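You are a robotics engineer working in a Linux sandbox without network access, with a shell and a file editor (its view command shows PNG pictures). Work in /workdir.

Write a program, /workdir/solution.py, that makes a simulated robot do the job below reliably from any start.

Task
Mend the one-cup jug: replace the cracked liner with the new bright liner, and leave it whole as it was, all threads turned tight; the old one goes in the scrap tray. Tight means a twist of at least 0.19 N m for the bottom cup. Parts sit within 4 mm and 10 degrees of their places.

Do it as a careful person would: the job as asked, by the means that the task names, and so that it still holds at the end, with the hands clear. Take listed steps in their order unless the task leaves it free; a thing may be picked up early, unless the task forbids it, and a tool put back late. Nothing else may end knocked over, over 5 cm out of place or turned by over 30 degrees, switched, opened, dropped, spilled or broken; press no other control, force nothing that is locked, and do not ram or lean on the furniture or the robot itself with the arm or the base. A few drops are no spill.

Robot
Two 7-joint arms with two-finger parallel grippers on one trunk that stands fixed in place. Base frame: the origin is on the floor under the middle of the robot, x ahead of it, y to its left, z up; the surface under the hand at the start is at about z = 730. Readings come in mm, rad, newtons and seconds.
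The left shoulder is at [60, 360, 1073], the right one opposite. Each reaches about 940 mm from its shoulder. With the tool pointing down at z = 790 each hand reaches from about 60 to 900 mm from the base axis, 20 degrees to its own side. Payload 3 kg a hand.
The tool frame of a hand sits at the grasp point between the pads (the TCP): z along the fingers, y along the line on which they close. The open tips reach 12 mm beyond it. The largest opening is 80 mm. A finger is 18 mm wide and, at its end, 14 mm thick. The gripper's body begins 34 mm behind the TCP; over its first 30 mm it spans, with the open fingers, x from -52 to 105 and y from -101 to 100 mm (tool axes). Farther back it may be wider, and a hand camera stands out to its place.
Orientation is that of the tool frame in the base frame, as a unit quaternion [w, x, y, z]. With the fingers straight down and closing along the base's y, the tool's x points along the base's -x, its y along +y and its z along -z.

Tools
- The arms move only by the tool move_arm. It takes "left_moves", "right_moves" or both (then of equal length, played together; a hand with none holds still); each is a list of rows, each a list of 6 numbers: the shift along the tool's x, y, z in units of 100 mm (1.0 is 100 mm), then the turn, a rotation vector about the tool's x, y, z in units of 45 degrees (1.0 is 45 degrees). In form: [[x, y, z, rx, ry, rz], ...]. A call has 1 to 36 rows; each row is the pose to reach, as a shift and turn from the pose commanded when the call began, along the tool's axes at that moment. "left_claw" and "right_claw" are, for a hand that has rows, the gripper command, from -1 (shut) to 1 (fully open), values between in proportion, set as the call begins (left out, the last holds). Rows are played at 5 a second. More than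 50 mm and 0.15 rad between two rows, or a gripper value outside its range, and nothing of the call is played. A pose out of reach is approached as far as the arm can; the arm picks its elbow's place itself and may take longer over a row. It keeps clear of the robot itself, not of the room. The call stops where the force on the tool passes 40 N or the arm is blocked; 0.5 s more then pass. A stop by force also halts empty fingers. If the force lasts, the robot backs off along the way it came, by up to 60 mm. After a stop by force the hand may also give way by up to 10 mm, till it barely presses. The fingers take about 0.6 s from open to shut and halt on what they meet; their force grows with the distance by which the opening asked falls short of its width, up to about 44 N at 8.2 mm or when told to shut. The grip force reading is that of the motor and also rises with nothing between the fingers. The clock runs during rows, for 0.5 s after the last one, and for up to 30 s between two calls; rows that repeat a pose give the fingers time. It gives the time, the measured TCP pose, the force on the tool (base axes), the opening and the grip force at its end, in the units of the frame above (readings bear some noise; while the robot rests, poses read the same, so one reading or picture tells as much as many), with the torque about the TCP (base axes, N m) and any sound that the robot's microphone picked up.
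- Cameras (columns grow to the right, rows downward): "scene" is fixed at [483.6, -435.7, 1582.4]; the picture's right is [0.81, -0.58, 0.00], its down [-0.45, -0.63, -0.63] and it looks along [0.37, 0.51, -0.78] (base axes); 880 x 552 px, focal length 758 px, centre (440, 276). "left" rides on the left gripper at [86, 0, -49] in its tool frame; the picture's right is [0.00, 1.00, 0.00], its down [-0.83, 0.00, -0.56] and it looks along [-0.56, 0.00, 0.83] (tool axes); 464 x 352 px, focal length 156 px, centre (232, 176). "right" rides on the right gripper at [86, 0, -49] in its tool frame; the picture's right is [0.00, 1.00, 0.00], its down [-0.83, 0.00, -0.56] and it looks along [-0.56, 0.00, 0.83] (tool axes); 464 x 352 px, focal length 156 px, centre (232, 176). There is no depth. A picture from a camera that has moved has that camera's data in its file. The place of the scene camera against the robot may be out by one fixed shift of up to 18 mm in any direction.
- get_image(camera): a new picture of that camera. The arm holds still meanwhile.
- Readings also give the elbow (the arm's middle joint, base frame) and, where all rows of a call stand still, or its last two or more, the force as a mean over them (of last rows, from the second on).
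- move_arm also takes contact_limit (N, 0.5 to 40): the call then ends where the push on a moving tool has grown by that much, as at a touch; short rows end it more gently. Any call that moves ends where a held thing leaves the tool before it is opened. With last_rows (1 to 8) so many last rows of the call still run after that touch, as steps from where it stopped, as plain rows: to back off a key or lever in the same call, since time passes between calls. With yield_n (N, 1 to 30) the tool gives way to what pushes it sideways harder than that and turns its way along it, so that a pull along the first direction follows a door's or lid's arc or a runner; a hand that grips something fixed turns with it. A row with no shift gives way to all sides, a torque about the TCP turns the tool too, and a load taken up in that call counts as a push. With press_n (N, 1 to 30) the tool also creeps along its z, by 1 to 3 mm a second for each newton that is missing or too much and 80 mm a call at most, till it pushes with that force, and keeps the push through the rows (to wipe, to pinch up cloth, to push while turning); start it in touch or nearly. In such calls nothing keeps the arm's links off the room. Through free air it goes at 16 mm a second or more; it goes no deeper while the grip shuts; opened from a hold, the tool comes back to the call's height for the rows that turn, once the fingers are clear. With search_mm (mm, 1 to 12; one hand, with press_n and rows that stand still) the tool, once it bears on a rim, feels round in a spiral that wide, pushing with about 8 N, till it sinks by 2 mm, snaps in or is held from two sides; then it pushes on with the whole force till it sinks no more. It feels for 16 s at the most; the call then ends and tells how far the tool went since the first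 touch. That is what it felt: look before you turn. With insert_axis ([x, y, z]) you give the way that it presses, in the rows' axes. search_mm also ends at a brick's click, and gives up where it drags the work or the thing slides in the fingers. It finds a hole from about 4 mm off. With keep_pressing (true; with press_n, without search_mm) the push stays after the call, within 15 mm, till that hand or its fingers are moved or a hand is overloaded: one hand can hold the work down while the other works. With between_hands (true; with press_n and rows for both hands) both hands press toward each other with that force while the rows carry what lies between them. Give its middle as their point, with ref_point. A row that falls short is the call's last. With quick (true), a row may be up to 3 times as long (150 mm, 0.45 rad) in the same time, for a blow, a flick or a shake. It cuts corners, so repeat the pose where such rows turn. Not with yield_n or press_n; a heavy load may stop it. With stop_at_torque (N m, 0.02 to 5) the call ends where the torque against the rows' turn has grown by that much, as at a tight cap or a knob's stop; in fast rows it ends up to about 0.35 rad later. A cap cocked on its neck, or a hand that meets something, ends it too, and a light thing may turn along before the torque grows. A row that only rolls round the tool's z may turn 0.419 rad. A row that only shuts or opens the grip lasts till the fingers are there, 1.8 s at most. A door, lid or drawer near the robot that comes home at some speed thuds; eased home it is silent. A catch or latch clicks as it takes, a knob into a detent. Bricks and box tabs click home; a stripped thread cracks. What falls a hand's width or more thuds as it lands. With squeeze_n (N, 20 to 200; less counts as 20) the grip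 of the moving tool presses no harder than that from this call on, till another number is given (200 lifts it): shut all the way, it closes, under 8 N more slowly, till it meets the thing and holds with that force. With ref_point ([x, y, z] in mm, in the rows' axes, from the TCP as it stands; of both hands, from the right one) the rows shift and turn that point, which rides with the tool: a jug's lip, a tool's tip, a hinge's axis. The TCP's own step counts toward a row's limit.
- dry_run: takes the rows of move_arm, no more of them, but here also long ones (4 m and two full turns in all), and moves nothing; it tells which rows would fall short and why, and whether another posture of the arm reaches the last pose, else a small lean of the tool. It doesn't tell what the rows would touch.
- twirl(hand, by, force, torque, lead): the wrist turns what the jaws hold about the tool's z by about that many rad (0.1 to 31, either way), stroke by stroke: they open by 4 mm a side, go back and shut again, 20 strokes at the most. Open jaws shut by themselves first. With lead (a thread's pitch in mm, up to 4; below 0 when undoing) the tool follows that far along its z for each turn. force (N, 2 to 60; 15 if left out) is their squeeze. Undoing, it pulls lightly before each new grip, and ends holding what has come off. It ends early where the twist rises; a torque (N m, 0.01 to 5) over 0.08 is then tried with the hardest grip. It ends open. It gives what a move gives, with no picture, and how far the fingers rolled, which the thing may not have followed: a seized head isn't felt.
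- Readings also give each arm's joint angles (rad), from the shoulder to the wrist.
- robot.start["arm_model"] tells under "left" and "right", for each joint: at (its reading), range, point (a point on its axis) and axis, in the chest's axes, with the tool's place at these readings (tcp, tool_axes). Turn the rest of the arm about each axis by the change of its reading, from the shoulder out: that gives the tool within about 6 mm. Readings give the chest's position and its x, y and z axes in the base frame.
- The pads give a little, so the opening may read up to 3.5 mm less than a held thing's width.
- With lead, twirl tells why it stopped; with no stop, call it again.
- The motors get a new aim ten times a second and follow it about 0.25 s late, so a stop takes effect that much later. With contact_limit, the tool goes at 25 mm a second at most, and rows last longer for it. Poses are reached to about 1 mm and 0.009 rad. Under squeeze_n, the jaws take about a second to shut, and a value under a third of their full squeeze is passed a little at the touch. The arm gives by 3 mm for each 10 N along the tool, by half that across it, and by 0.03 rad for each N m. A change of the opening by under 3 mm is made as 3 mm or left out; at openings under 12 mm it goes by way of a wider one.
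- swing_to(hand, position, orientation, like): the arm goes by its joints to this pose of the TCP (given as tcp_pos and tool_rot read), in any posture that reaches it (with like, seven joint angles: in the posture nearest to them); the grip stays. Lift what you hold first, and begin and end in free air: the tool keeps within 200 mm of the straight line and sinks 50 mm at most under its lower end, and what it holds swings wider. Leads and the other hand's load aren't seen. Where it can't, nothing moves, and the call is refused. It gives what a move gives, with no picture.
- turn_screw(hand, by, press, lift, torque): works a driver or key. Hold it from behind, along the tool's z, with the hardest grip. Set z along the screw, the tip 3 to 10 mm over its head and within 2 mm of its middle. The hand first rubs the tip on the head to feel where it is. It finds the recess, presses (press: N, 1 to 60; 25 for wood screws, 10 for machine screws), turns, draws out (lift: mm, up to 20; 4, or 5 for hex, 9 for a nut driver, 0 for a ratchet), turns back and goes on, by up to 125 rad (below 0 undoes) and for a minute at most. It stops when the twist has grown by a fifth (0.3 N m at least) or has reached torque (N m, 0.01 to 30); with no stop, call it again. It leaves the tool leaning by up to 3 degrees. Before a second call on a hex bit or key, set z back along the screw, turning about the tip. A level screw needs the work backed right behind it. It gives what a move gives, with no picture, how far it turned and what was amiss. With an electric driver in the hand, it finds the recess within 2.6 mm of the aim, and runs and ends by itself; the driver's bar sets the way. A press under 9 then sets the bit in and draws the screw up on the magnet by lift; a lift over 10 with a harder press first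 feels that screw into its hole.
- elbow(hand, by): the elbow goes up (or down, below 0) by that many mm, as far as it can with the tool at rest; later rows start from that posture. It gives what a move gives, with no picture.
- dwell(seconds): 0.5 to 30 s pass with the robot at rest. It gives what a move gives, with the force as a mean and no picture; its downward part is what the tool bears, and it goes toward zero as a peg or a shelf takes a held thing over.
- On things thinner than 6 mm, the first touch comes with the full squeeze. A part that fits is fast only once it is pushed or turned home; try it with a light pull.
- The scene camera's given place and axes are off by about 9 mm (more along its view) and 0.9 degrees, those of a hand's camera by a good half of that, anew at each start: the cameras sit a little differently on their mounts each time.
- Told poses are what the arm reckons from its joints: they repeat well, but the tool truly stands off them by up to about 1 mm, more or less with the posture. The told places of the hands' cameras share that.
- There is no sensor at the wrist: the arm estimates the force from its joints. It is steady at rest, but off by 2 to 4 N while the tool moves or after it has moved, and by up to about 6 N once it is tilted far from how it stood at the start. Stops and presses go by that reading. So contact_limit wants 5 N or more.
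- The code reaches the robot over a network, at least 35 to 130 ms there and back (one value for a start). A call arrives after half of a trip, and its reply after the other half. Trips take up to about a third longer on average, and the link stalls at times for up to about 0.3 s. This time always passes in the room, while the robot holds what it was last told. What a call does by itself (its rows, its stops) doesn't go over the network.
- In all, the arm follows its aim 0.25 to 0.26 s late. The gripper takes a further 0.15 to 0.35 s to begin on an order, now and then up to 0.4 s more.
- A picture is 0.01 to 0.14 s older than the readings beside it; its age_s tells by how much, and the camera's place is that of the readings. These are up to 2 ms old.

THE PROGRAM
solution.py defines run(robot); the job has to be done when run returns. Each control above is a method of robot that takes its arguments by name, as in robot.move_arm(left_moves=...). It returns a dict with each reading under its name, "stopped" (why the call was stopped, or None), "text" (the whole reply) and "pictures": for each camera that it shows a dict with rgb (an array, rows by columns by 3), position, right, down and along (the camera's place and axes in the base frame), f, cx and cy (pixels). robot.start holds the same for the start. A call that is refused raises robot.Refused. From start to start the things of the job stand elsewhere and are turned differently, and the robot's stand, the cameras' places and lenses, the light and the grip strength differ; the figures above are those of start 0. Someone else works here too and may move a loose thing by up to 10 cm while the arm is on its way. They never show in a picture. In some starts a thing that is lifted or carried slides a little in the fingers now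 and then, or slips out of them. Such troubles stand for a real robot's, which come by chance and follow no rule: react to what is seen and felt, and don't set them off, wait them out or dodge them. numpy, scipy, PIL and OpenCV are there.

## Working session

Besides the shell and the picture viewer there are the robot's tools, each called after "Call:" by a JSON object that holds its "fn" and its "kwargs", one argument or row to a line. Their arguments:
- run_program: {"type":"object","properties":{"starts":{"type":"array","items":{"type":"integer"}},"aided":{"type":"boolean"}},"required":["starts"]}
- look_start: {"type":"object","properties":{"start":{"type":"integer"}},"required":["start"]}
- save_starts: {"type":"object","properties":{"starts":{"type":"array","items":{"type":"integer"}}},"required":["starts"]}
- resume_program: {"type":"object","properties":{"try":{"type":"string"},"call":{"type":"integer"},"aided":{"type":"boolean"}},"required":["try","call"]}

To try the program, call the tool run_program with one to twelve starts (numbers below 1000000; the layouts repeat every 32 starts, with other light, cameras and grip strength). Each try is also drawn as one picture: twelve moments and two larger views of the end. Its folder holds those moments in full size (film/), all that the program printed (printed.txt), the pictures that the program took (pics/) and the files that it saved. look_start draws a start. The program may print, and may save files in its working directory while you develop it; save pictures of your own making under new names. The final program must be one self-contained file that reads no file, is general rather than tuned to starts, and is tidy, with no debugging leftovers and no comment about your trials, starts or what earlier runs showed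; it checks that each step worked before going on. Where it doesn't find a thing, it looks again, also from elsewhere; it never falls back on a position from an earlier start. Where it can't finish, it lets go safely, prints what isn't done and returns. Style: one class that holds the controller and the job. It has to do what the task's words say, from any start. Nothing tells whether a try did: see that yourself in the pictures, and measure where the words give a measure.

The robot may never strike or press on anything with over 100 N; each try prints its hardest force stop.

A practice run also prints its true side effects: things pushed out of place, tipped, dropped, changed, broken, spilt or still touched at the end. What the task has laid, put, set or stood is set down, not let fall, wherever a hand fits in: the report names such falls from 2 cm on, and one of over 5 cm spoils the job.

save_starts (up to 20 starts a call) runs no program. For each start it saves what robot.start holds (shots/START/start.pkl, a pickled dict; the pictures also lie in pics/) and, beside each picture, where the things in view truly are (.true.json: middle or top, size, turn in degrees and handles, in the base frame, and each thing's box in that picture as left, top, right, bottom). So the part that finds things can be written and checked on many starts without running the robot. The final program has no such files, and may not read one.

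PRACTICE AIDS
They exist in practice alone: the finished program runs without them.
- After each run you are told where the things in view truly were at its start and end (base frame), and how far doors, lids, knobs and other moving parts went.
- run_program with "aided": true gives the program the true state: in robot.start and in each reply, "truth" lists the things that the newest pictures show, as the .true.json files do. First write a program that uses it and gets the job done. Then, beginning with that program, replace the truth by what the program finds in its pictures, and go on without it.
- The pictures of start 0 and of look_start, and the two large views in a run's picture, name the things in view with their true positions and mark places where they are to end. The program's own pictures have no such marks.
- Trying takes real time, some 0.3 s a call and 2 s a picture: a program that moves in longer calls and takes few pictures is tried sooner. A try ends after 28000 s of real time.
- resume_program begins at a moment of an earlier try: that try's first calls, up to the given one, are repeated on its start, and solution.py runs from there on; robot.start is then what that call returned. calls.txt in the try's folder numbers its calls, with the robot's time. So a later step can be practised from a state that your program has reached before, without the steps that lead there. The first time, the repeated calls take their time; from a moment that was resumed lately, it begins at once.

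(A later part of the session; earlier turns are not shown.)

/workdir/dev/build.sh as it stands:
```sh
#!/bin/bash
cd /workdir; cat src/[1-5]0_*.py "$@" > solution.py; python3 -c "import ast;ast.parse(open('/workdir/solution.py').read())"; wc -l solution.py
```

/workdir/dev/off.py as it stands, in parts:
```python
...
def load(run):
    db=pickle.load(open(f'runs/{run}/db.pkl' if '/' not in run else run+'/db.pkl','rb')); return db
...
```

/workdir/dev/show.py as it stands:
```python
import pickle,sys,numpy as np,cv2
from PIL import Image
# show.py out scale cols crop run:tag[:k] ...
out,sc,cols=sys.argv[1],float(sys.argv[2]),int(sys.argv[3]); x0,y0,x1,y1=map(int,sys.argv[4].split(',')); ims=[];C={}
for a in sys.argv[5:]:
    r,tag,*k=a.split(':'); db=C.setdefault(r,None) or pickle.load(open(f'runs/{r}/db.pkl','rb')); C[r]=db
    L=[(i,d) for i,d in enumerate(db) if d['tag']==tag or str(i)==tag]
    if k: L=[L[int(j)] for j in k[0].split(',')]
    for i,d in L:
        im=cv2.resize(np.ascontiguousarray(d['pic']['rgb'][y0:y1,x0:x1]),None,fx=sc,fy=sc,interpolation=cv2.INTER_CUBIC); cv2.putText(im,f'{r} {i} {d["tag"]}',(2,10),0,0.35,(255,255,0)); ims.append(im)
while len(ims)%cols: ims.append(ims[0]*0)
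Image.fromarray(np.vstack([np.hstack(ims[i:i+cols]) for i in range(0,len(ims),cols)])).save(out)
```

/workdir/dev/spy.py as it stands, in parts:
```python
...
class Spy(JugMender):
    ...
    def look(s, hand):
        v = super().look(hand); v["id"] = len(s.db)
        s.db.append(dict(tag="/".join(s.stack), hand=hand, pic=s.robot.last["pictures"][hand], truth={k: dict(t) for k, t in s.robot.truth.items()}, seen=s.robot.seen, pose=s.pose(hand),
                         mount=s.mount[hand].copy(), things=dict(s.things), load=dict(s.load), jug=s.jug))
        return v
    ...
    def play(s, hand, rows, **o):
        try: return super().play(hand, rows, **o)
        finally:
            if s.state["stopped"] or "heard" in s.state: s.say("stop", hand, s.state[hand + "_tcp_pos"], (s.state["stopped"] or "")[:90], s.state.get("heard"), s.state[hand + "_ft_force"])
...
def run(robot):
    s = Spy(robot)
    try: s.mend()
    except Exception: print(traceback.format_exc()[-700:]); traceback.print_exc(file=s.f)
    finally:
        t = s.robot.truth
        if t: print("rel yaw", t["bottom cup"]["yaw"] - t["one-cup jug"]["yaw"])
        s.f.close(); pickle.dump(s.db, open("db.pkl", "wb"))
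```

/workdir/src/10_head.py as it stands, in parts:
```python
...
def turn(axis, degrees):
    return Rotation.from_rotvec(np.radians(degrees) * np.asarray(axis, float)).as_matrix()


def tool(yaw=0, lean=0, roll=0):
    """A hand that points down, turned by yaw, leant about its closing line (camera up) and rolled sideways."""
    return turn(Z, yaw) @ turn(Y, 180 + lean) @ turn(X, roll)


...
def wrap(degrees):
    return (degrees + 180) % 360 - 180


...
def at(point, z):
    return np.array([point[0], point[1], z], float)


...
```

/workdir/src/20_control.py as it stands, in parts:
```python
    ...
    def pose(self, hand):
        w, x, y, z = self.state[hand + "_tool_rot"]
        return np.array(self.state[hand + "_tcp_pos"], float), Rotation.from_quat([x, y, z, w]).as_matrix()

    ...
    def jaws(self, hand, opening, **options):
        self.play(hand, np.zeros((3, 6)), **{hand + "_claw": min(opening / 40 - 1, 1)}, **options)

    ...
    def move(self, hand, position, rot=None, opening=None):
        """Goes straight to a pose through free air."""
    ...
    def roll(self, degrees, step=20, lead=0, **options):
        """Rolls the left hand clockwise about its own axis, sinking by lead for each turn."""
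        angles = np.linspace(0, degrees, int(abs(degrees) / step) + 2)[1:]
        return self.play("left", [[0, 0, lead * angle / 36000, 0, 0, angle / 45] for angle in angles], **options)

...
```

```bash
cd /workdir; cat > dev/lg.sh <<'E'
#!/bin/bash
# lg.sh run from to
grep -n "" /workdir/runs/$1/log.txt | grep -v "> gauge\|> set_down\|> park" | sed 's/stopped in row/row/; s/([a-z]* hand): //; s/the force on the tool changed by as much as was asked; the c*/touch/; s/the torque grew by the amount asked; the commanded pose is n*/torque/; s/InterruptedError//; s/array//g; s/  */ /g; s/ None//; s/truetilt/tt/' | awk -F: -v a=${2:-1} -v b=${3:-99999} '$1>=a && $1<=b' | cut -c1-${W:-170}
E
chmod +x dev/lg.sh; for r in 9 19 31 7 28; do echo == $r; grep -n "!" runs/036_start$r/log.txt | awk -F'!' '{print $1 $2}' | cut -c1-110 | sed 's/  */ /g' | awk '!s[$2]++'; done
```

```text
== 9
44: 132.8 # 85 0.2 -0.2 confirm left pad InterruptedError('the pad is not where it was')
162: 352.6 #236 -0.3 0.5 confirm left cup InterruptedError('the cup is not where it was')
179: 380.3 #254 -0.3 0.6 confirm left cup InterruptedError('the cup is not where it was')
196: 407.8 #272 -0.4 0.6 confirm left cup InterruptedError('the cup is not where it was')
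213: 435.5 #290 -0.4 0.7 confirm left cup InterruptedError('the cup is not where it was')
230: 463.4 #308 -0.5 0.7 confirm left cup InterruptedError('the cup is not where it was')
== 19
90: 273.3 #172 0.5 0.4 locate old liner InterruptedError('the left hand fell short')
94: 274.2 #173 0.5 0.4 locate old liner InterruptedError('the left hand fell short')
98: 275.2 #174 0.5 0.4 locate old liner InterruptedError('the left hand fell short')
102: 276.0 #175 0.5 0.4 locate old liner InterruptedError('the left hand fell short')
106: 276.8 #176 0.5 0.4 locate old liner InterruptedError('the left hand fell short')
110: 277.6 #177 0.5 0.4 locate old liner InterruptedError('the left hand fell short')
== 31
44: 138.2 # 89 0.1 -0.1 confirm left pad InterruptedError('the pad is not where it was')
90: 220.1 #150 0.2 -0.0 grip left old liner InterruptedError('the fingers did not close on the old line
179: 400.4 #270 0.0 0.6 confirm left cup InterruptedError('the cup is not where it was')
196: 426.9 #288 0.1 0.6 confirm left cup InterruptedError('the cup is not where it was')
204: 440.7 #296 0.1 0.3 locate cup InterruptedError('the right hand fell short')
208: 441.5 #297 0.1 0.3 locate tray InterruptedError('the right hand fell short')
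== 7
116: 275.0 #184 0.5 0.7 pick cap InterruptedError('something is in the way to the cap')
== 28
88: 223.8 #145 -0.0 0.4 locate new liner InterruptedError('the right hand fell short')
```

```bash
cd /workdir; dev/lg.sh 036_start9 28 56; echo ...; dev/lg.sh 036_start9 158 180; echo; dev/lg.sh 036_start31 28 56
```

```text
28: 107.6 # 66 -0.0 -0.2 plan_grip left cup (([757.8, 79.9, 903. ]), ([ 0., -0., 0.]))
29: 110.2 # 68 0.2 -0.2 fit cup [18] q 0.73 [758.1 80. 892. ] moved [0.3 0.1 0. ] err [0.1 0. 0. ] tt 0 
30: 110.2 # 68 0.2 -0.2 confirm left cup True
31: 114.3 # 70 0.2 -0.2 feel left [758.3, 79.3, 902.5] above -0.5
32: 116.1 # 71 0.2 -0.2 grip left cup [759.1, 79.7, 902.6] w 65.1
34: 117.5 # 74 0.2 -0.2 plan_parking left (([608.8, 139.9, 775.3]), ([ 0., -0., 0.]))
36: 121.2 # 77 0.0 -0.2 fit cup [20] q 0.45 [608.4 139.9 957.4] moved [0. 0. 0.6] err [ 0.4 -0.1 0.4] tt 0 
38: 126.6 # 79 0.1 -0.2 stop left [609.3, 140.2, 775.0] row 11 touch [0.2, 2.0, 1.5]
39: 126.6 # 79 0.1 -0.2 feel left [609.3, 140.2, 775.0] above 4.3
40: 129.4 # 81 0.1 -0.2 > take_off pad
41: 129.4 # 81 0.1 -0.2 > pick pad
42: 129.4 # 82 0.1 -0.2 plan_grip left pad (([757.8, 79.9, 899. ]), ([ 0., -0., 0.]))
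43: 132.8 # 85 0.2 -0.2 fit pad [21] q 0.00 [757.8 79.9 892. ] moved [0. 0. 0.] 
44: 132.8 # 85 0.2 -0.2 ! confirm left pad ('the pad is not where it was')
45: 132.8 # 85 0.2 -0.2 ! pick pad ('the pad is not where it was')
46: 132.8 # 85 0.2 -0.2 ! take_off pad ('the pad is not where it was')
47: 132.8 # 85 0.2 -0.2 > recover
48: 132.8 # 85 0.2 -0.2 > locate tray
49: 141.3 # 91 -0.2 -0.0 identify tray [22, 23] q 0.89 [ 646.3 -169.6 747.5] axis [0. 0. 1.] err [-0.7 0.4 0.5] tt 0
50: 141.3 # 91 -0.2 -0.0 > locate new liner
51: 148.1 # 94 -0.1 -0.1 stop left [840.8, 379.6, 1020.4] thud [-2.3, 1.7, -0.3]
52: 149.7 # 97 0.0 -0.1 identify new liner [24, 25] q 0.55 [829.5 297.6 799. ] axis [0. 0. 1.] err [-0.5 -0.4 0. ] tt 0
53: 149.7 # 97 0.0 -0.1 > locate cup
54: 153.6 #101 0.1 -0.1 identify cup [26, 27] q 0.44 [787.9 448.6 764.2] axis [0. 0. 1.] err [ 9.9 -4.4 1.2] tt 90
55: 157.8 #105 -0.2 -0.1 identify cup [28, 29] q 0.41 [874.7 592.2 764.2] axis [0. 0. 1.] err [ 96.7 139.2 1.2] tt 90
56: 161.3 #109 -0.3 -0.1 identify cup [30, 31] q 0.43 [874.6 590.8 764.2] axis [0. 0. 1.] err [ 96.6 137.8 1.2] tt 90
...
158: 346.9 #232 0.4 0.5 > refit cup
159: 346.9 #232 0.4 0.5 > pick cup
160: 346.9 #233 0.4 0.5 plan_grip left cup (([872.6, 590.8, 774.8]), ([ 0., -20., 0.]))
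161: 352.6 #236 -0.3 0.5 fit cup [52] q 0.36 [872.6 590. 764.2] moved [-2.1 -0.8 0. ] err [ 94.6 137. 1.2] tt 90 
162: 352.6 #236 -0.3 0.5 ! confirm left cup ('the cup is not where it was')
163: 352.6 #236 -0.3 0.5 ! pick cup ('the cup is not where it was')
164: 352.6 #236 -0.3 0.5 ! refit cup ('the cup is not where it was')
165: 352.6 #236 -0.3 0.5 ! assemble ('the cup is not where it was')
166: 352.6 #236 -0.3 0.5 > recover
167: 352.6 #236 -0.3 0.5 > locate tray
168: 362.3 #242 -0.1 0.7 identify tray [53, 54] q 0.83 [ 646.2 -169.7 747.5] axis [0. 0. 1.] err [-0.8 0.3 0.5] tt 0
169: 362.3 #242 -0.1 0.7 > locate cup
170: 370.7 #248 -0.3 0.6 identify cup [55, 56] q 0.43 [874.8 590.8 764.2] axis [0. 0. 1.] err [ 96.8 137.8 1.2] tt 90
171: 370.7 #248 -0.3 0.6 > assemble
172: 374.7 #250 0.3 0.6 fit pad [57] q 0.87 [758.5 79.3 892. ] moved [ 0.7 -0.6 0. ] err [ 0.5 -0.7 0. ] tt 0 
173: 374.7 #250 0.3 0.6 confirm left pad True
174: 374.7 #250 0.3 0.6 seated pad True
175: 374.7 #250 0.3 0.6 > refit cup
176: 374.7 #250 0.3 0.6 > pick cup
177: 374.7 #251 0.3 0.6 plan_grip left cup (([872.7, 590.8, 774.8]), ([ 0., -20., 0.]))
178: 380.3 #254 -0.3 0.6 fit cup [58] q 0.36 [872.9 589.9 764.2] moved [-1.9 -1. 0. ] err [ 94.9 136.9 1.2] tt 90 
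179: 380.3 #254 -0.3 0.6 ! confirm left cup ('the cup is not where it was')
180: 380.3 #254 -0.3 0.6 ! pick cup ('the cup is not where it was')

28: 112.8 # 69 0.2 -0.1 > pick cup
29: 112.8 # 70 0.2 -0.1 plan_grip left cup (([807.9, 130.3, 903. ]), ([ 0., -0., 0.]))
30: 114.8 # 72 0.1 -0.1 fit cup [20] q 0.72 [807. 130.5 892. ] moved [-0.9 0.2 0. ] err [-0. 0.5 0. ] tt 0 
31: 114.8 # 72 0.1 -0.1 confirm left cup True
32: 118.7 # 74 0.1 -0.1 feel left [807.3, 129.9, 902.6] above -0.4
33: 120.8 # 75 0.1 -0.1 grip left cup [807.3, 129.9, 902.8] w 65.0
35: 122.2 # 78 0.1 -0.1 plan_parking left (([658.2, 205.3, 775.5]), ([ 0., -0., 0.]))
37: 126.1 # 81 -0.1 -0.1 fit cup [22] q 0.43 [658.2 205. 953.5] moved [ 0. 0. -2.4] err [-0.8 0. -2.5] tt 1 
39: 131.7 # 83 -0.0 -0.1 feel left [658.7, 206.0, 775.3] above 1.4
40: 134.5 # 85 -0.1 -0.1 > take_off pad
41: 134.5 # 85 -0.1 -0.1 > pick pad
42: 134.5 # 86 -0.1 -0.1 plan_grip left pad (([807.9, 130.3, 899. ]), ([ 0., -0., 0.]))
43: 138.2 # 89 0.1 -0.1 fit pad [23] q 0.00 [807.9 130.3 892. ] moved [0. 0. 0.] 
44: 138.2 # 89 0.1 -0.1 ! confirm left pad ('the pad is not where it was')
45: 138.2 # 89 0.1 -0.1 ! pick pad ('the pad is not where it was')
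46: 138.2 # 89 0.1 -0.1 ! take_off pad ('the pad is not where it was')
47: 138.2 # 89 0.1 -0.1 > recover
48: 138.2 # 89 0.1 -0.1 > locate tray
49: 148.5 # 95 -0.1 0.2 identify tray [24, 25] q 0.86 [ 814. -112.8 747.5] axis [0. 0. 1.] err [0. 0.2 0.5] tt 0
50: 148.5 # 95 -0.1 0.2 > locate new liner
51: 156.5 # 98 0.1 -0.0 stop left [741.2, 153.0, 1019.7] thud [-0.3, 1.1, -1.3]
52: 158.2 #101 0.2 -0.0 identify new liner [26, 27] q 0.49 [705.5 72.8 799. ] axis [0. 0. 1.] err [-2.5 -0.2 0. ] tt 0
53: 158.2 #101 0.2 -0.0 > locate cup
54: 162.2 #105 0.0 -0.0 identify cup [28, 29] q 0.40 [891.7 320.7 764.2] axis [0. 0. 1.] err [ 4.7 4.7 -2.8] tt 111
55: 165.5 #109 0.0 -0.0 identify cup [30, 31] q 0.47 [888.5 318.9 764.2] axis [0. 0. 1.] err [ 1.5 2.9 -2.8] tt 111
56: 169.4 #113 -0.0 -0.0 identify cup [32, 33] q 0.41 [881.8 315.6 764.2] axis [0. 0. 1.] err [-5.2 -0.4 -2.8] tt 111
```

View /workdir/runs/036_start9/film.png

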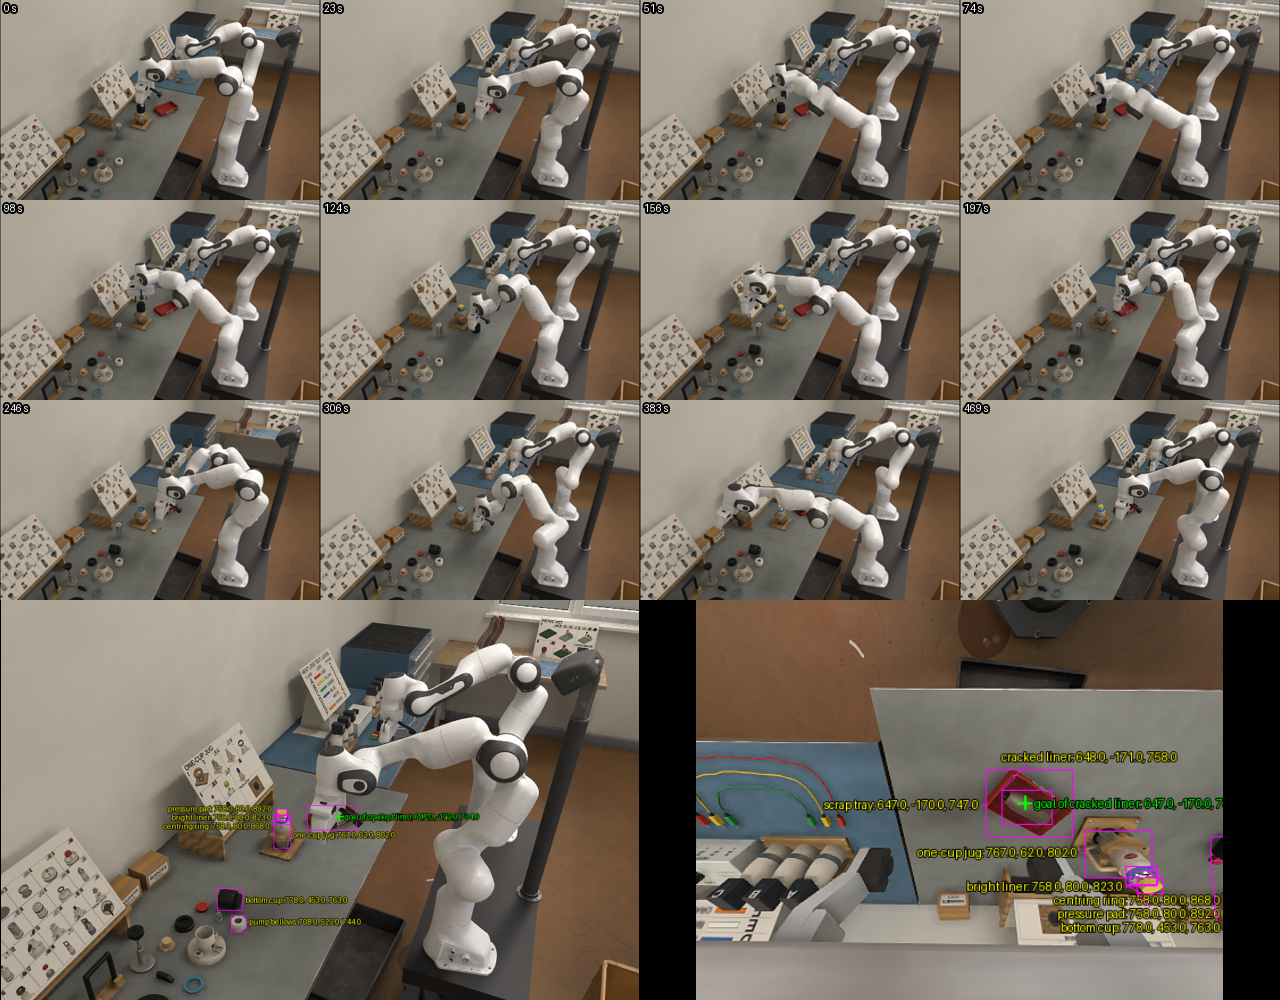

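```bash
cd /workdir; python3 dev/show.py /tmp/m.png 1 3 0,0,464,352 036_start9:19 036_start9:20 036_start9:21 036_start31:21 036_start31:22 036_start31:23; sed -n 74,88p runs/036_start9/calls.txt; cat > dev/c2.py <<'E'
def mend(s):
    def p(t): print(t, s.state["t"], s.pose("left")[0], s.state["left_width"], s.state["left_grip_force"], s.state["stopped"])
    p("start"); s.jaws("left", 86); p("jaws"); print(s.state["text"][:400])
Spy.mend = mend
E
dev/build.sh dev/spy.py dev/c2.py
```

```text
74 117.7 s dry_run
75 118.6 s move_arm
76 121.2 s move_arm
77 121.3 s get_image
78 123.9 s move_arm
79 126.6 s move_arm
80 128.2 s move_arm
81 129.4 s move_arm
82 129.7 s dry_run
83 131.0 s move_arm
84 132.8 s move_arm
85 132.9 s get_image
86 134.5 s move_arm
87 137.7 s move_arm
88 139.8 s move_arm
1057 solution.py
```

View /tmp/m.png

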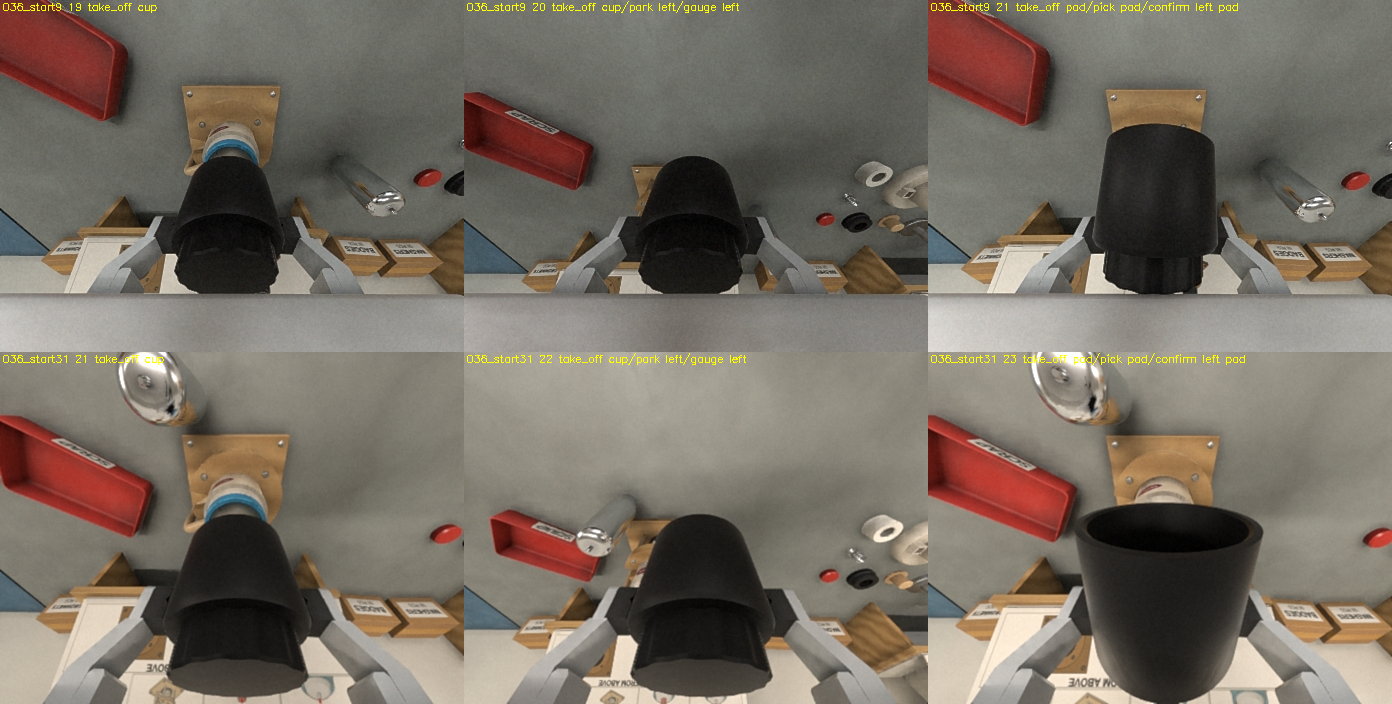

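Call:
{"fn": "resume_program", "kwargs": {
  "try": "036_start9",
  "call": 79
}}

```text
start 9: the program ran to its end; ended at 128 s after 1 calls; force stops 0; side effects: rw cup is still touched; picture: runs/037_start9/film.png
truly, at the start (base frame, mm): one-cup jug middle [758.0, 60.0, 802.0], turned -90.0 degrees; bright liner middle [829.0, 299.0, 799.0], turned -83.0 degrees; bottom cup middle [758.0, 80.0, 885.0], turned -90.0 degrees; scrap top [647.0, -170.0, 734.0], turned -121.0 degrees; scrap tray middle [647.0, -170.0, 747.0], turned -121.0 degrees
truly, at the end (base frame, mm): one-cup jug middle [767.0, 62.0, 802.0], turned -63.0 degrees; bright liner middle [829.0, 299.0, 799.0], turned -83.0 degrees; centring ring middle [757.0, 81.0, 868.0], turned -57.0 degrees; pressure pad middle [756.0, 81.0, 892.0], turned -61.0 degrees; bottom cup middle [608.0, 133.0, 765.0], turned -68.0 degrees; cracked liner middle [757.0, 81.0, 823.0], turned -61.0 degrees; scrap top [647.0, -170.0, 734.0], turned -121.0 degrees; scrap tray middle [647.0, -170.0, 747.0], turned -121.0 degrees; pump bellows middle [708.0, 525.0, 744.0], turned -90.0 degrees; pump spring middle [783.0, 520.0, 743.0], turned -90.0 degrees; leaflet middle [1017.0, 30.0, 973.0], turned -90.0 degrees; press cap middle [863.0, 500.0, 737.0], turned -90.0 degrees
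start 126.6 [609.  140.1 775. ] 65.1 28.5 stopped in row 11 (left hand): the force on the tool changed by as much as was asked; the commanded pose now lies on the row's line, as far along as the tool got
jaws 128.2 [608.9 140.1 774.9] 80.1 0.2 None
t: 128.2
left_tcp_pos: [608.9, 140.1, 774.9]
left_tool_rot: [0.002, 0.002, 1.0, 0.002]
left_ft_force: [0.1, 2.0, 1.6]
left_mean force: [0.09, 2.0, 1.65]
left_torque: [-0.08, 0.02, 0.05]
left_width: 80.1
left_grip_force: 0.2
left_joint angles: [0.105, 0.642, 0.262, 2.026, -0.333, 0.511, 0.604]
left_elbow: [310.0, 311.9, 1278.0]
right_tcp_pos: [470.5, -340.2, 1060.0]
right_tool_rot: [0.001, 0.001, 1
```

```bash
cd /workdir; cat > dev/c2.py <<'E'
def mend(s):
    def p(t):
        s.look("left"); c = s.robot.truth["bottom cup"]
        print(t, s.state["t"], s.pose("left")[0], s.state["left_width"], s.state["left_grip_force"], s.state["left_ft_force"], c["centre"], c["tilt"], c["yaw"])
    p("start"); s.jaws("left", 70); p("70"); s.jaws("left", 86); p("80"); s.jaws("left", 86); p("80")
    for k in range(4):
        s.move("left", s.pose("left")[0] + 8 * Z); p("up")
Spy.mend = mend
E
sed -i 's/if t: print("rel yaw"/if "one-cup jug" in t and "bottom cup" in t: print("rel yaw"/' dev/spy.py; dev/build.sh dev/spy.py dev/c2.py
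```

```text
1061 solution.py
```

Call:
{"fn": "resume_program", "kwargs": {
  "try": "036_start9",
  "call": 79,
  "aided": true
}}

```text
start 9: the program ran to its end; ended at 136 s after 15 calls; force stops 0; side effects: rw cup is still touched; picture: runs/038_start9/film.png
truly, at the start (base frame, mm): one-cup jug middle [758.0, 60.0, 802.0], turned -90.0 degrees; bright liner middle [829.0, 299.0, 799.0], turned -83.0 degrees; bottom cup middle [758.0, 80.0, 885.0], turned -90.0 degrees; scrap top [647.0, -170.0, 734.0], turned -121.0 degrees; scrap tray middle [647.0, -170.0, 747.0], turned -121.0 degrees
truly, at the end (base frame, mm): one-cup jug middle [767.0, 62.0, 802.0], turned -63.0 degrees; bright liner middle [829.0, 299.0, 799.0], turned -83.0 degrees; centring ring middle [757.0, 81.0, 868.0], turned -57.0 degrees; pressure pad middle [756.0, 81.0, 892.0], turned -61.0 degrees; bottom cup middle [607.0, 133.0, 797.0], turned -68.0 degrees; cracked liner middle [757.0, 81.0, 823.0], turned -61.0 degrees; scrap top [647.0, -170.0, 734.0], turned -121.0 degrees; scrap tray middle [647.0, -170.0, 747.0], turned -121.0 degrees; pump bellows middle [708.0, 525.0, 744.0], turned -90.0 degrees; pump spring middle [783.0, 520.0, 743.0], turned -90.0 degrees; leaflet middle [1017.0, 30.0, 973.0], turned -90.0 degrees; press cap middle [863.0, 500.0, 737.0], turned -90.0 degrees
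start 126.6 [609.  140.1 775. ] 65.1 28.5 [0.2, 2.0, 1.5] [608.0, 140.0, 765.0] 1 -68.0
70 128.3 [608.9 140.1 774.9] 70.2 0.0 [0.1, 1.9, 1.5] [608.0, 138.0, 765.0] 2 -68.0
80 129.9 [608.9 140.1 774.9] 80.1 0.0 [0.1, 2.1, 1.5] [608.0, 133.0, 765.0] 2 -68.0
80 131.2 [608.9 140.1 774.9] 80.1 0.1 [0.1, 2.1, 1.5] [608.0, 133.0, 765.0] 2 -68.0
up 132.3 [608.8 139.9 782.6] 80.1 0.1 [1.4, 1.9, -3.1] [608.0, 133.0, 773.0] 2 -68.0
up 133.3 [608.8 139.8 790.7] 80.1 0.0 [0.2, -1.4, -1.7] [608.0, 133.0, 781.0] 2 -68.0
up 134.4 [608.8 139.9 798.6] 80.1 0.0 [0.4, 1.6, -2.9] [607.0, 133.0, 789.0] 2 -68.0
up 135.5 [608.4 140.  806.8] 80.1 0.1 [0.3, 1.9, -2.7] [607.0, 133.0, 797.0] 2 -68.0
rel yaw -5.0
```

```bash
cd /workdir; python3 dev/show.py /tmp/m.png 2 4 132,130,332,310 038_start9:0 038_start9:1 038_start9:2 038_start9:3 038_start9:4 038_start9:5 038_start9:6 038_start9:7
```

```text
(no output)
```

View /tmp/m.png

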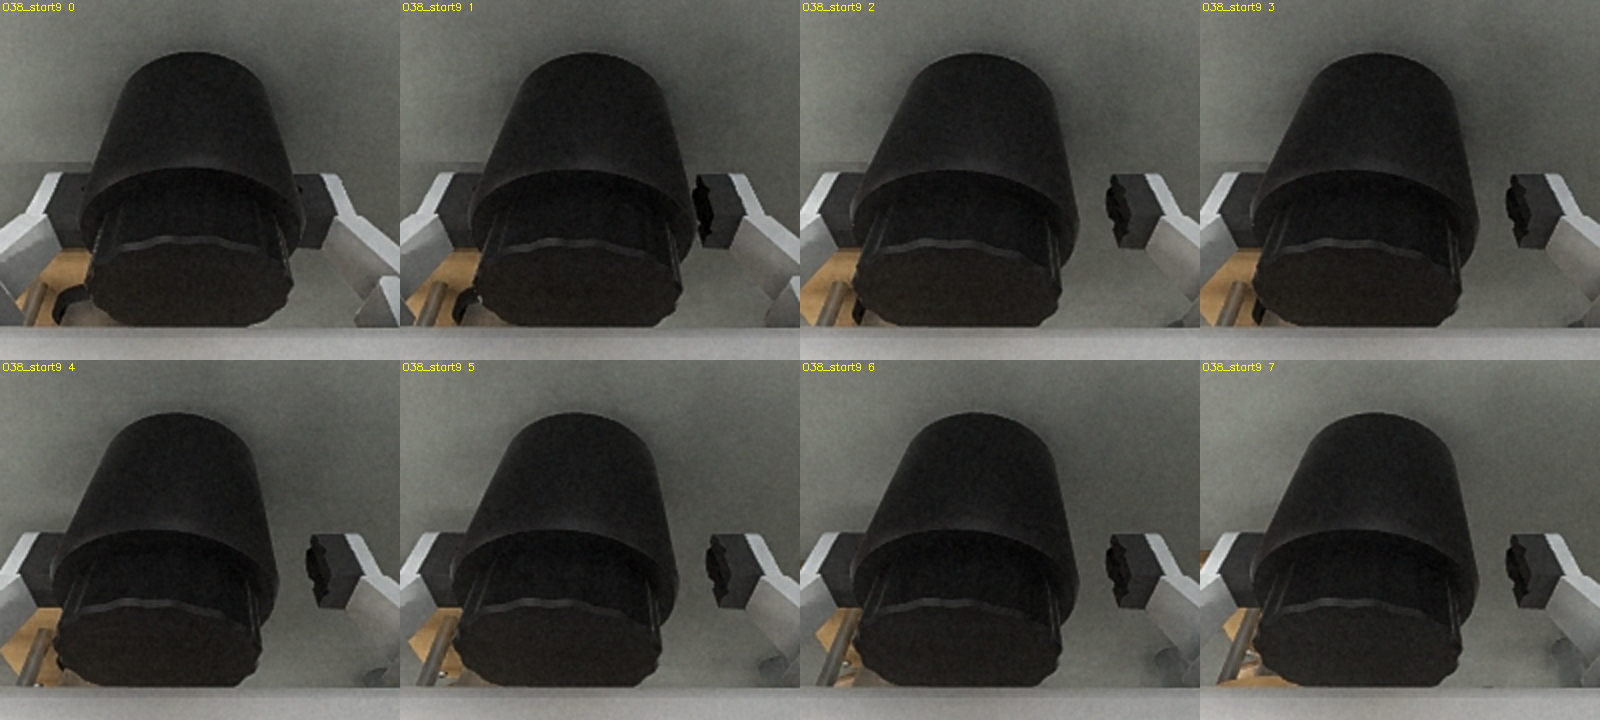

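```bash
cd /workdir; cat > dev/c2.py <<'E'
def mend(s):
    def cup():
        s.look("left"); s.db.pop(); c = s.robot.truth["bottom cup"]; return np.array(c["centre"], float), c["yaw"]
    s.jaws("left", 80); print("stuck", cup())
    s.jaws("left", 0, squeeze_n=20); s.jaws("left", 80); print("regrip", cup())
    s.roll(15, 5); print("roll", cup())
    s.move("left", s.pose("left")[0] - 4 * Z); print("down", cup())
    rng = np.random.default_rng(0)
    for z, sq in ((775, 30), (775, 20), (769.5, 30), (797.5, 30)):
        out = ""
        for k in range(16):
            c, y = cup(); yaw = y + 68 + 2 * k - 6
            s.move("left", at(c, z), tool(wrap(yaw)))
            s.jaws("left", 0, squeeze_n=sq); p, r = s.pose("left"); w = s.state["left_width"]
            s.play("left", [[0, 0, -0.05, 0, 0, 0], [0, 0, -0.1, 0, 0, 0], [0, 0, -0.05, 0, 0, 0], [0] * 6, [0] * 6])
            s.jaws("left", 80); c2, y2 = cup(); out += f" {(c2 - p) @ r[:, 1]:.0f}"
        print(z, sq, w, out)
Spy.mend = mend
E
dev/build.sh dev/spy.py dev/c2.py
```

```text
1071 solution.py
```

Call:
{"fn": "resume_program", "kwargs": {
  "try": "036_start9",
  "call": 79,
  "aided": true
}}

```text
start 9: the program ran to its end; ended at 217 s after 89 calls; force stops 0; side effects: rw cup is still touched; picture: runs/039_start9/film.png
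truly, at the start (base frame, mm): one-cup jug middle [758.0, 60.0, 802.0], turned -90.0 degrees; bright liner middle [829.0, 299.0, 799.0], turned -83.0 degrees; bottom cup middle [758.0, 80.0, 885.0], turned -90.0 degrees; scrap top [647.0, -170.0, 734.0], turned -121.0 degrees; scrap tray middle [647.0, -170.0, 747.0], turned -121.0 degrees
truly, at the end (base frame, mm): one-cup jug middle [767.0, 62.0, 802.0], turned -63.0 degrees; bright liner middle [829.0, 299.0, 799.0], turned -83.0 degrees; centring ring middle [757.0, 81.0, 868.0], turned -57.0 degrees; pressure pad middle [756.0, 81.0, 892.0], turned -61.0 degrees; bottom cup middle [617.0, 68.0, 768.0], turned 11.0 degrees; cracked liner middle [757.0, 81.0, 823.0], turned -61.0 degrees; scrap top [647.0, -170.0, 734.0], turned -121.0 degrees; scrap tray middle [647.0, -170.0, 747.0], turned -121.0 degrees; leaflet middle [1017.0, 30.0, 973.0], turned -90.0 degrees
stuck (array([608., 133., 765.]), -68.0)
regrip (array([608., 133., 765.]), -68.0)
roll (array([606., 133., 765.]), -83.0)
down (array([606., 133., 765.]), -83.0)
Traceback (most recent call last):
  File "solution.py", line 1048, in run
    try: s.mend()
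         ~~~~~~^^
  File "solution.py", line 1066, in mend
    s.move("left", at(c, z), tool(wrap(yaw)))
    ~~~~~~^^^^^^^^^^^^^^^^^^^^^^^^^^^^^^^^^^^
  File "solution.py", line 198, in move
    raise Setback(f"the {hand} hand fell short")
InterruptedError: the left hand fell short

rel yaw 57.0
```

```bash
cd /workdir; cat > dev/c2.py <<'E'
def mend(s):
    def cup():
        s.look("left"); s.db.pop(); c = s.robot.truth["bottom cup"]; return np.array(c["centre"], float), c["yaw"], c["tilt"]
    def stuck():
        p, r = s.pose("left"); a = cup()[0]; s.move("left", p + 6 * Z); b = cup(); s.move("left", p); return b[0][2] - a[2] > 2, b
    s.jaws("left", 80); p, r = s.pose("left")
    s.play("left", [[0, 0, 0.02 * k, 0, 0, 0] for k in range(1, 6)]); print("down10", s.pose("left")[0], s.state["left_ft_force"], s.state["stopped"]); s.move("left", p); print(stuck())
    s.move("left", p, r @ turn(Y, 15)); print(s.state["left_ft_force"], cup()); s.move("left", p, r); print("lean", stuck())
    s.move("left", p, r @ turn(X, 6)); print(s.state["left_ft_force"], cup()); s.move("left", p, r @ turn(X, -6)); print(s.state["left_ft_force"], cup()); s.move("left", p, r); print("roll", stuck())
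Spy.mend = mend
E
dev/build.sh dev/spy.py dev/c2.py; grep -n "take_off pad" runs/036_start0/log.txt
```

```text
1063 solution.py
40: 130.3 # 81  0.0 -0.1  > take_off pad
```

Call:
{"fn": "resume_program", "kwargs": {
  "try": "036_start9",
  "call": 79,
  "aided": true
}}

```text
start 9: the program ran to its end; ended at 143 s after 23 calls; force stops 0; side effects: none; picture: runs/040_start9/film.png
truly, at the start (base frame, mm): one-cup jug middle [758.0, 60.0, 802.0], turned -90.0 degrees; bright liner middle [829.0, 299.0, 799.0], turned -83.0 degrees; bottom cup middle [758.0, 80.0, 885.0], turned -90.0 degrees; scrap top [647.0, -170.0, 734.0], turned -121.0 degrees; scrap tray middle [647.0, -170.0, 747.0], turned -121.0 degrees
truly, at the end (base frame, mm): one-cup jug middle [767.0, 62.0, 802.0], turned -63.0 degrees; bright liner middle [829.0, 299.0, 799.0], turned -83.0 degrees; centring ring middle [757.0, 81.0, 868.0], turned -57.0 degrees; pressure pad middle [756.0, 81.0, 892.0], turned -61.0 degrees; bottom cup middle [608.0, 135.0, 764.0], turned -68.0 degrees; cracked liner middle [757.0, 81.0, 823.0], turned -61.0 degrees; scrap top [647.0, -170.0, 734.0], turned -121.0 degrees; scrap tray middle [647.0, -170.0, 747.0], turned -121.0 degrees; pump bellows middle [708.0, 525.0, 744.0], turned -90.0 degrees; pump spring middle [783.0, 520.0, 743.0], turned -90.0 degrees; leaflet middle [1017.0, 30.0, 973.0], turned -90.0 degrees; press cap middle [863.0, 500.0, 737.0], turned -90.0 degrees
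down10 [609.1 140.1 764.4] [-1.3, -0.6, 0.8] None
(np.False_, (array([609., 134., 764.]), -68.0, 0))
[-0.2, 1.8, -0.2] (array([609., 134., 764.]), -68.0, 0)
lean (np.False_, (array([608., 135., 764.]), -68.0, 0))
[-1.4, 1.6, 1.5] (array([608., 135., 764.]), -68.0, 0)
[-2.6, 2.2, 0.6] (array([608., 135., 764.]), -68.0, 0)
roll (np.False_, (array([608., 135., 764.]), -68.0, 0))
rel yaw -5.0
```

```bash
cd /workdir; cat > dev/c2.py <<'E'
def mend(s):
    def cup():
        s.look("left"); s.db.pop(); c = s.robot.truth["bottom cup"]; return np.array(c["centre"], float), c["yaw"]
    s.jaws("left", 80); s.move("left", s.pose("left")[0] - 10 * Z)
    rng = np.random.default_rng(0); c, y = cup()
    for z, sq in ((775, 30), (769, 30), (779, 30), (775, 20)):
        out = ""
        for k in range(20):
            yaw = y + 68 + rng.uniform(-15, 15) * (k > 0)
            s.move("left", at(c, z), tool(wrap(yaw)))
            s.jaws("left", 0, squeeze_n=sq); p, r = s.pose("left"); w = s.state["left_width"]
            s.play("left", [[0, 0, -0.1, 0, 0, 0], [0, 0, -0.25, 0, 0, 0], [0, 0, -0.1, 0, 0, 0], [0, 0, -0.03, 0, 0, 0], [0, 0, 0.01, 0, 0, 0]])
            s.jaws("left", 80); c, y2 = cup(); d = (c - p) @ r[:, 1]; out += f" {d:.0f}"
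            if abs(d) > 4:
                s.move("left", at(p, 764.5)); s.move("left", at(p, 780)); c, y2 = cup(); out += f"[{c[2]:.0f} {yaw - y:.0f}]"
            y = y2
        print(z, sq, w, out)
Spy.mend = mend
E
dev/build.sh dev/spy.py dev/c2.py
```

```text
1071 solution.py
```

Call:
{"fn": "resume_program", "kwargs": {
  "try": "036_start9",
  "call": 79,
  "aided": true
}}

```text
start 9: the program ran to its end; ended at 646 s after 424 calls; force stops 0; side effects: none; picture: runs/041_start9/film.png
truly, at the start (base frame, mm): one-cup jug middle [758.0, 60.0, 802.0], turned -90.0 degrees; bright liner middle [829.0, 299.0, 799.0], turned -83.0 degrees; bottom cup middle [758.0, 80.0, 885.0], turned -90.0 degrees; scrap top [647.0, -170.0, 734.0], turned -121.0 degrees; scrap tray middle [647.0, -170.0, 747.0], turned -121.0 degrees
truly, at the end (base frame, mm): one-cup jug middle [767.0, 62.0, 802.0], turned -63.0 degrees; bright liner middle [829.0, 299.0, 799.0], turned -83.0 degrees; centring ring middle [757.0, 81.0, 868.0], turned -57.0 degrees; pressure pad middle [756.0, 81.0, 892.0], turned -61.0 degrees; bottom cup middle [622.0, 119.0, 764.0], turned -64.0 degrees; cracked liner middle [757.0, 81.0, 823.0], turned -61.0 degrees; scrap top [647.0, -170.0, 734.0], turned -121.0 degrees; scrap tray middle [647.0, -170.0, 747.0], turned -121.0 degrees; pump bellows middle [708.0, 525.0, 744.0], turned -90.0 degrees; leaflet middle [1017.0, 30.0, 973.0], turned -90.0 degrees; pump spring middle [783.0, 520.0, 743.0], turned -90.0 degrees; press cap middle [863.0, 500.0, 737.0], turned -90.0 degrees
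775 30 65.1  -0 -0 0 7[764 53] 1 -6[764 80] -0 0 0 0 -1 -4[764 53] 0 0 -0 -0 -0 -0 -0 -0
769 30 65.6  -0 -0 0 0 -0 0 -0 -0 0 -0 -0 -1 0 0 -0 0 0 -0 -0 0
779 30 65.1  -0 0 0 -1 -0 -0 0 -1 -1 0 0 -0 -0 -0 -0 0 -0 0 0 0
775 20 65.3  -1 -0 0 6[764 70] -1 -5[764 73] -0 -0 -0 -0 6[764 72] 0 0 0 -1 -0 -0 -0 -0 -5[764 67]
rel yaw -1.0
```

```bash
cd /workdir; dev/lg.sh 036_start19 76 92; echo; dev/lg.sh 036_start28 76 96; echo; dev/lg.sh 036_start31 84 92;  dev/lg.sh 036_start31 196 206; echo; dev/lg.sh 036_start7 108 117; echo; dev/lg.sh 036_start12 | grep "identify new\|plan_grip left new\|feel left.*above 1[0-9]"; python3 - <<'E'
import pickle,numpy as np
for r in (19,28):
    db=pickle.load(open(f'/workdir/runs/036_start{r}/db.pkl','rb'))
    print([(d['tag'][-18:],d['hand'],d['pose'][0].round()) for d in db if 'scrap' in d['tag']])
E
```

```text
76: 210.0 #129 -0.1 0.4 plan_scrapping right (([ 585.7, -231.6, 758. ]), ([ 0., -0., 86.]))
77: 214.2 #131 -0.1 0.5 fit tray [26] q 0.49 [ 586.3 -231.9 747.5] moved [ 0.6 -0.3 0. ] err [1.3 1.1 0.5] tt 0 
78: 214.2 #131 -0.1 0.5 confirm right tray True
80: 220.3 #133 -0.1 0.4 stop right [586.7, -231.0, 757.6] row 11 touchNone [0.5, -0.9, 0.0]
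81: 220.3 #133 -0.1 0.4 feel right [586.7, -231.0, 757.6] above 3.6
82: 223.0 #135 -0.1 0.5 > locate old liner
83: 229.9 #140 -0.1 0.5 identify old liner [27, 28] q 0.27 [ 580. -239.8 757.5] axis [ 0.1 -1. 0. ] err [ 2. -9.8 -0.5] tt 90
84: 233.9 #144 -0.1 0.5 identify old liner [29, 30] q 0.38 [ 576.2 -227. 757.5] axis [0. 1. 0.] err [-1.8 3. -0.5] tt 90
85: 238.4 #148 -0.1 0.5 identify old liner [31, 32] q 0.21 [ 563.8 -230. 757.5] axis [-0. 1. 0.] err [-14.2 -0. -0.5] tt 90
86: 248.0 #154 0.3 0.5 identify old liner [33, 34] q 0.54 [ 574.8 -231. 775.4] axis [-0. 1. 0.2] err [-3.2 -1. 17.4] tt 90
87: 257.0 #160 -0.1 0.6 identify old liner [35, 36] q 0.29 [ 589.7 -232.6 757.5] axis [0.1 1. 0. ] err [11.7 -2.6 -0.5] tt 90
88: 260.9 #164 -0.1 0.4 identify old liner [37, 38] q 0.37 [ 574.6 -225.4 757.5] axis [0.1 1. 0. ] err [-3.4 4.6 -0.5] tt 90
89: 269.5 #170 0.5 0.4 identify old liner [39, 40] q 0.20 [ 574.1 -251.4 757.5] axis [0.2 1. 0. ] err [ -3.9 -21.4 -0.5] tt 90
90: 273.3 #172 0.5 0.4 ! locate old liner ('the left hand fell short')
91: 273.3 #172 0.5 0.4 ! scrap ('the left hand fell short')
92: 273.3 #172 0.5 0.4 > recover

76: 196.0 #129 0.3 0.2 grip right old liner [518.8, -39.6, 990.1] w 46.1
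77: 201.9 #133 -0.0 0.2 plan_scrapping right (([ 813.6, -189.3, 758. ]), ([ -3.9, -14.5, 74.8]))
78: 206.6 #135 -0.0 0.6 fit tray [28] q 0.65 [ 817.6 -189.8 747.5] moved [0.2 0.5 0. ] err [ 1.6 -0.8 0.5] tt 0 
79: 206.6 #135 -0.0 0.6 confirm right tray True
81: 212.7 #137 -0.0 0.5 stop right [814.7, -190.2, 756.4] row 11 touchNone [-0.4, -1.6, -0.5]
82: 212.7 #137 -0.0 0.5 feel right [814.7, -190.2, 756.4] above 2.4
83: 215.4 #139 -0.0 0.5 > locate old liner
84: 222.1 #144 -0.0 0.4 identify old liner [29, 30] q 0.56 [ 820.5 -204.1 768.3] axis [-0.3 -0.9 0.2] err [ -1.5 -11.1 10.3] tt 90
85: 222.1 #144 -0.0 0.4 > assemble
86: 222.1 #144 -0.0 0.4 > refit new liner
87: 222.1 #144 -0.0 0.4 > locate new liner
88: 223.8 #145 -0.0 0.4 ! locate new liner ('the right hand fell short')
89: 223.8 #145 -0.0 0.4 ! refit new liner ('the right hand fell short')
90: 223.8 #145 -0.0 0.4 ! assemble ('the right hand fell short')
91: 223.8 #145 -0.0 0.4 > recover
92: 223.8 #145 -0.0 0.4 > locate tray
93: 226.8 #149 -0.0 0.4 identify tray [31, 32] q 0.75 [ 813. -189.5 747.5] axis [0. 0. 1.] err [ 2. -1.5 0.5] tt 0
94: 226.8 #149 -0.0 0.4 > locate new liner
95: 236.4 #155 0.1 0.7 identify new liner [33, 34] q 0.61 [855.7 246.3 799. ] axis [0. 0. 1.] err [0.7 0.3 0. ] tt 0
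96: 236.4 #155 0.1 0.7 > locate cup

84: 207.2 #140 0.2 -0.0 feel left [642.5, 145.4, 743.6] above 4.3
85: 209.8 #142 0.2 -0.0 > scrap
86: 209.8 #142 0.2 -0.0 > pick old liner left
87: 209.8 #143 0.2 -0.0 plan_grip left old liner (([807.9, 130.3, 885.5]), ([ 0., -0., 0.]))
88: 213.7 #146 0.2 -0.0 confirm left old liner True
89: 216.8 #148 0.2 -0.0 feel left [808.7, 130.2, 884.9] above -0.6
90: 220.1 #150 0.2 -0.0 ! grip left old liner ('the fingers did not close on the old liner')
91: 220.1 #150 0.2 -0.0 ! pick old liner left ('the fingers did not close on the old liner')
92: 220.1 #150 0.2 -0.0 ! scrap ('the fingers did not close on the old liner')
196: 426.9 #288 0.1 0.6 ! confirm left cup ('the cup is not where it was')
197: 426.9 #288 0.1 0.6 ! pick cup ('the cup is not where it was')
198: 426.9 #288 0.1 0.6 ! refit cup ('the cup is not where it was')
199: 426.9 #288 0.1 0.6 ! assemble ('the cup is not where it was')
200: 426.9 #288 0.1 0.6 > recover
201: 426.9 #288 0.1 0.6 > locate tray
202: 437.1 #294 0.1 0.5 identify tray [72, 73] q 0.70 [ 814. -113.3 747.5] axis [0. 0. 1.] err [ 0. -0.3 0.5] tt 0
203: 437.1 #294 0.1 0.5 > locate cup
204: 440.7 #296 0.1 0.3 ! locate cup ('the right hand fell short')
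205: 440.7 #296 0.1 0.3 ! recover ('the right hand fell short')
206: 440.7 #296 0.1 0.3 > recover

108: 266.1 #176 0.4 0.7 > pick cap
109: 266.1 #177 0.4 0.7 plan_grip left cap (([533.1, 60.7, 743.9]), ([ 0., -0., 0.]))
110: 270.2 #180 0.5 0.7 fit cap [39] q 0.96 [533.8 60.9 736. ] moved [0.8 0.2 0. ] err [ 0.8 -0.1 0. ] tt 0 
111: 270.2 #180 0.5 0.7 confirm left cap True
112: 272.8 #182 0.5 0.7 stop left [534.3, 60.4, 753.1] row 5 touch [-0.8, 0.8, -0.7]
113: 272.8 #182 0.5 0.7 feel left [534.3, 60.4, 753.1] above 9.2
114: 275.0 #184 0.5 0.7 stop left [534.4, 60.4, 753.1] row 3 touch [-0.2, -1.6, -0.3]
115: 275.0 #184 0.5 0.7 feel left [534.4, 60.4, 753.1] above 9.2
116: 275.0 #184 0.5 0.7 ! pick cap ('something is in the way to the cap')
117: 275.0 #184 0.5 0.7 ! refit cap ('something is in the way to the cap')

24: 102.9 # 61 -0.1 -0.1 identify new liner [14, 15] q 0.28 [679.4 442. 799. ] axis [0. 0. 1.] err [-181.6 450. 0. ] tt 0
25: 106.1 # 65 -0.1 -0.1 identify new liner [16, 17] q 0.49 [867. -18.3 799. ] axis [0. 0. 1.] err [ 6. -10.3 0. ] tt 0
26: 109.3 # 69 0.3 -0.1 identify new liner [18, 19] q 0.60 [864.1 -9.3 799. ] axis [0. 0. 1.] err [ 3.1 -1.3 0. ] tt 0
98: 312.0 #207 0.4 0.7 identify new liner [51, 52] q 0.64 [863.1 -8.9 799. ] axis [0. 0. 1.] err [ 2.1 -0.9 0. ] tt 0
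100: 312.0 #208 0.4 0.7 plan_grip left new liner (([858.9, -8.9, 851.3]), ([ -0., -32., -180.]))
[('irm left old liner', 'left', array([707.,  30., 921.])), ('confirm right tray', 'right', array([ 586., -232.,  994.])), ('p/locate old liner', 'right', array([ 623., -311., 1020.])), ('p/locate old liner', 'right', array([ 623., -231., 1020.])), ('p/locate old liner', 'right', array([ 576., -320., 1020.])), ('p/locate old liner', 'right', array([ 576., -240., 1021.])), ('p/locate old liner', 'right', array([ 736., -321., 1020.])), ('p/locate old liner', 'right', array([ 736., -239., 1020.])), ('p/locate old liner', 'left', array([ 576.,    0., 1020.])), ('p/locate old liner', 'left', array([ 576.,  -80., 1020.])), ('p/locate old liner', 'right', array([ 610., -312., 1019.])), ('p/locate old liner', 'right', array([ 611., -230., 1021.])), ('p/locate old liner', 'right', array([ 576., -321., 1020.])), ('p/locate old liner', 'right', array([ 576., -400., 1020.])), ('p/locate old liner', 'left', array([ 716.,   13., 1018.])), ('p/locate old liner', 'left', array([ 716.,  -68., 1020.]))]
[('irm left old liner', 'left', array([759.,  80., 921.])), ('confirm right tray', 'right', array([ 814., -188.,  995.])), ('p/locate old liner', 'right', array([ 825., -275., 1020.])), ('p/locate old liner', 'right', array([ 826., -196., 1021.]))]
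```

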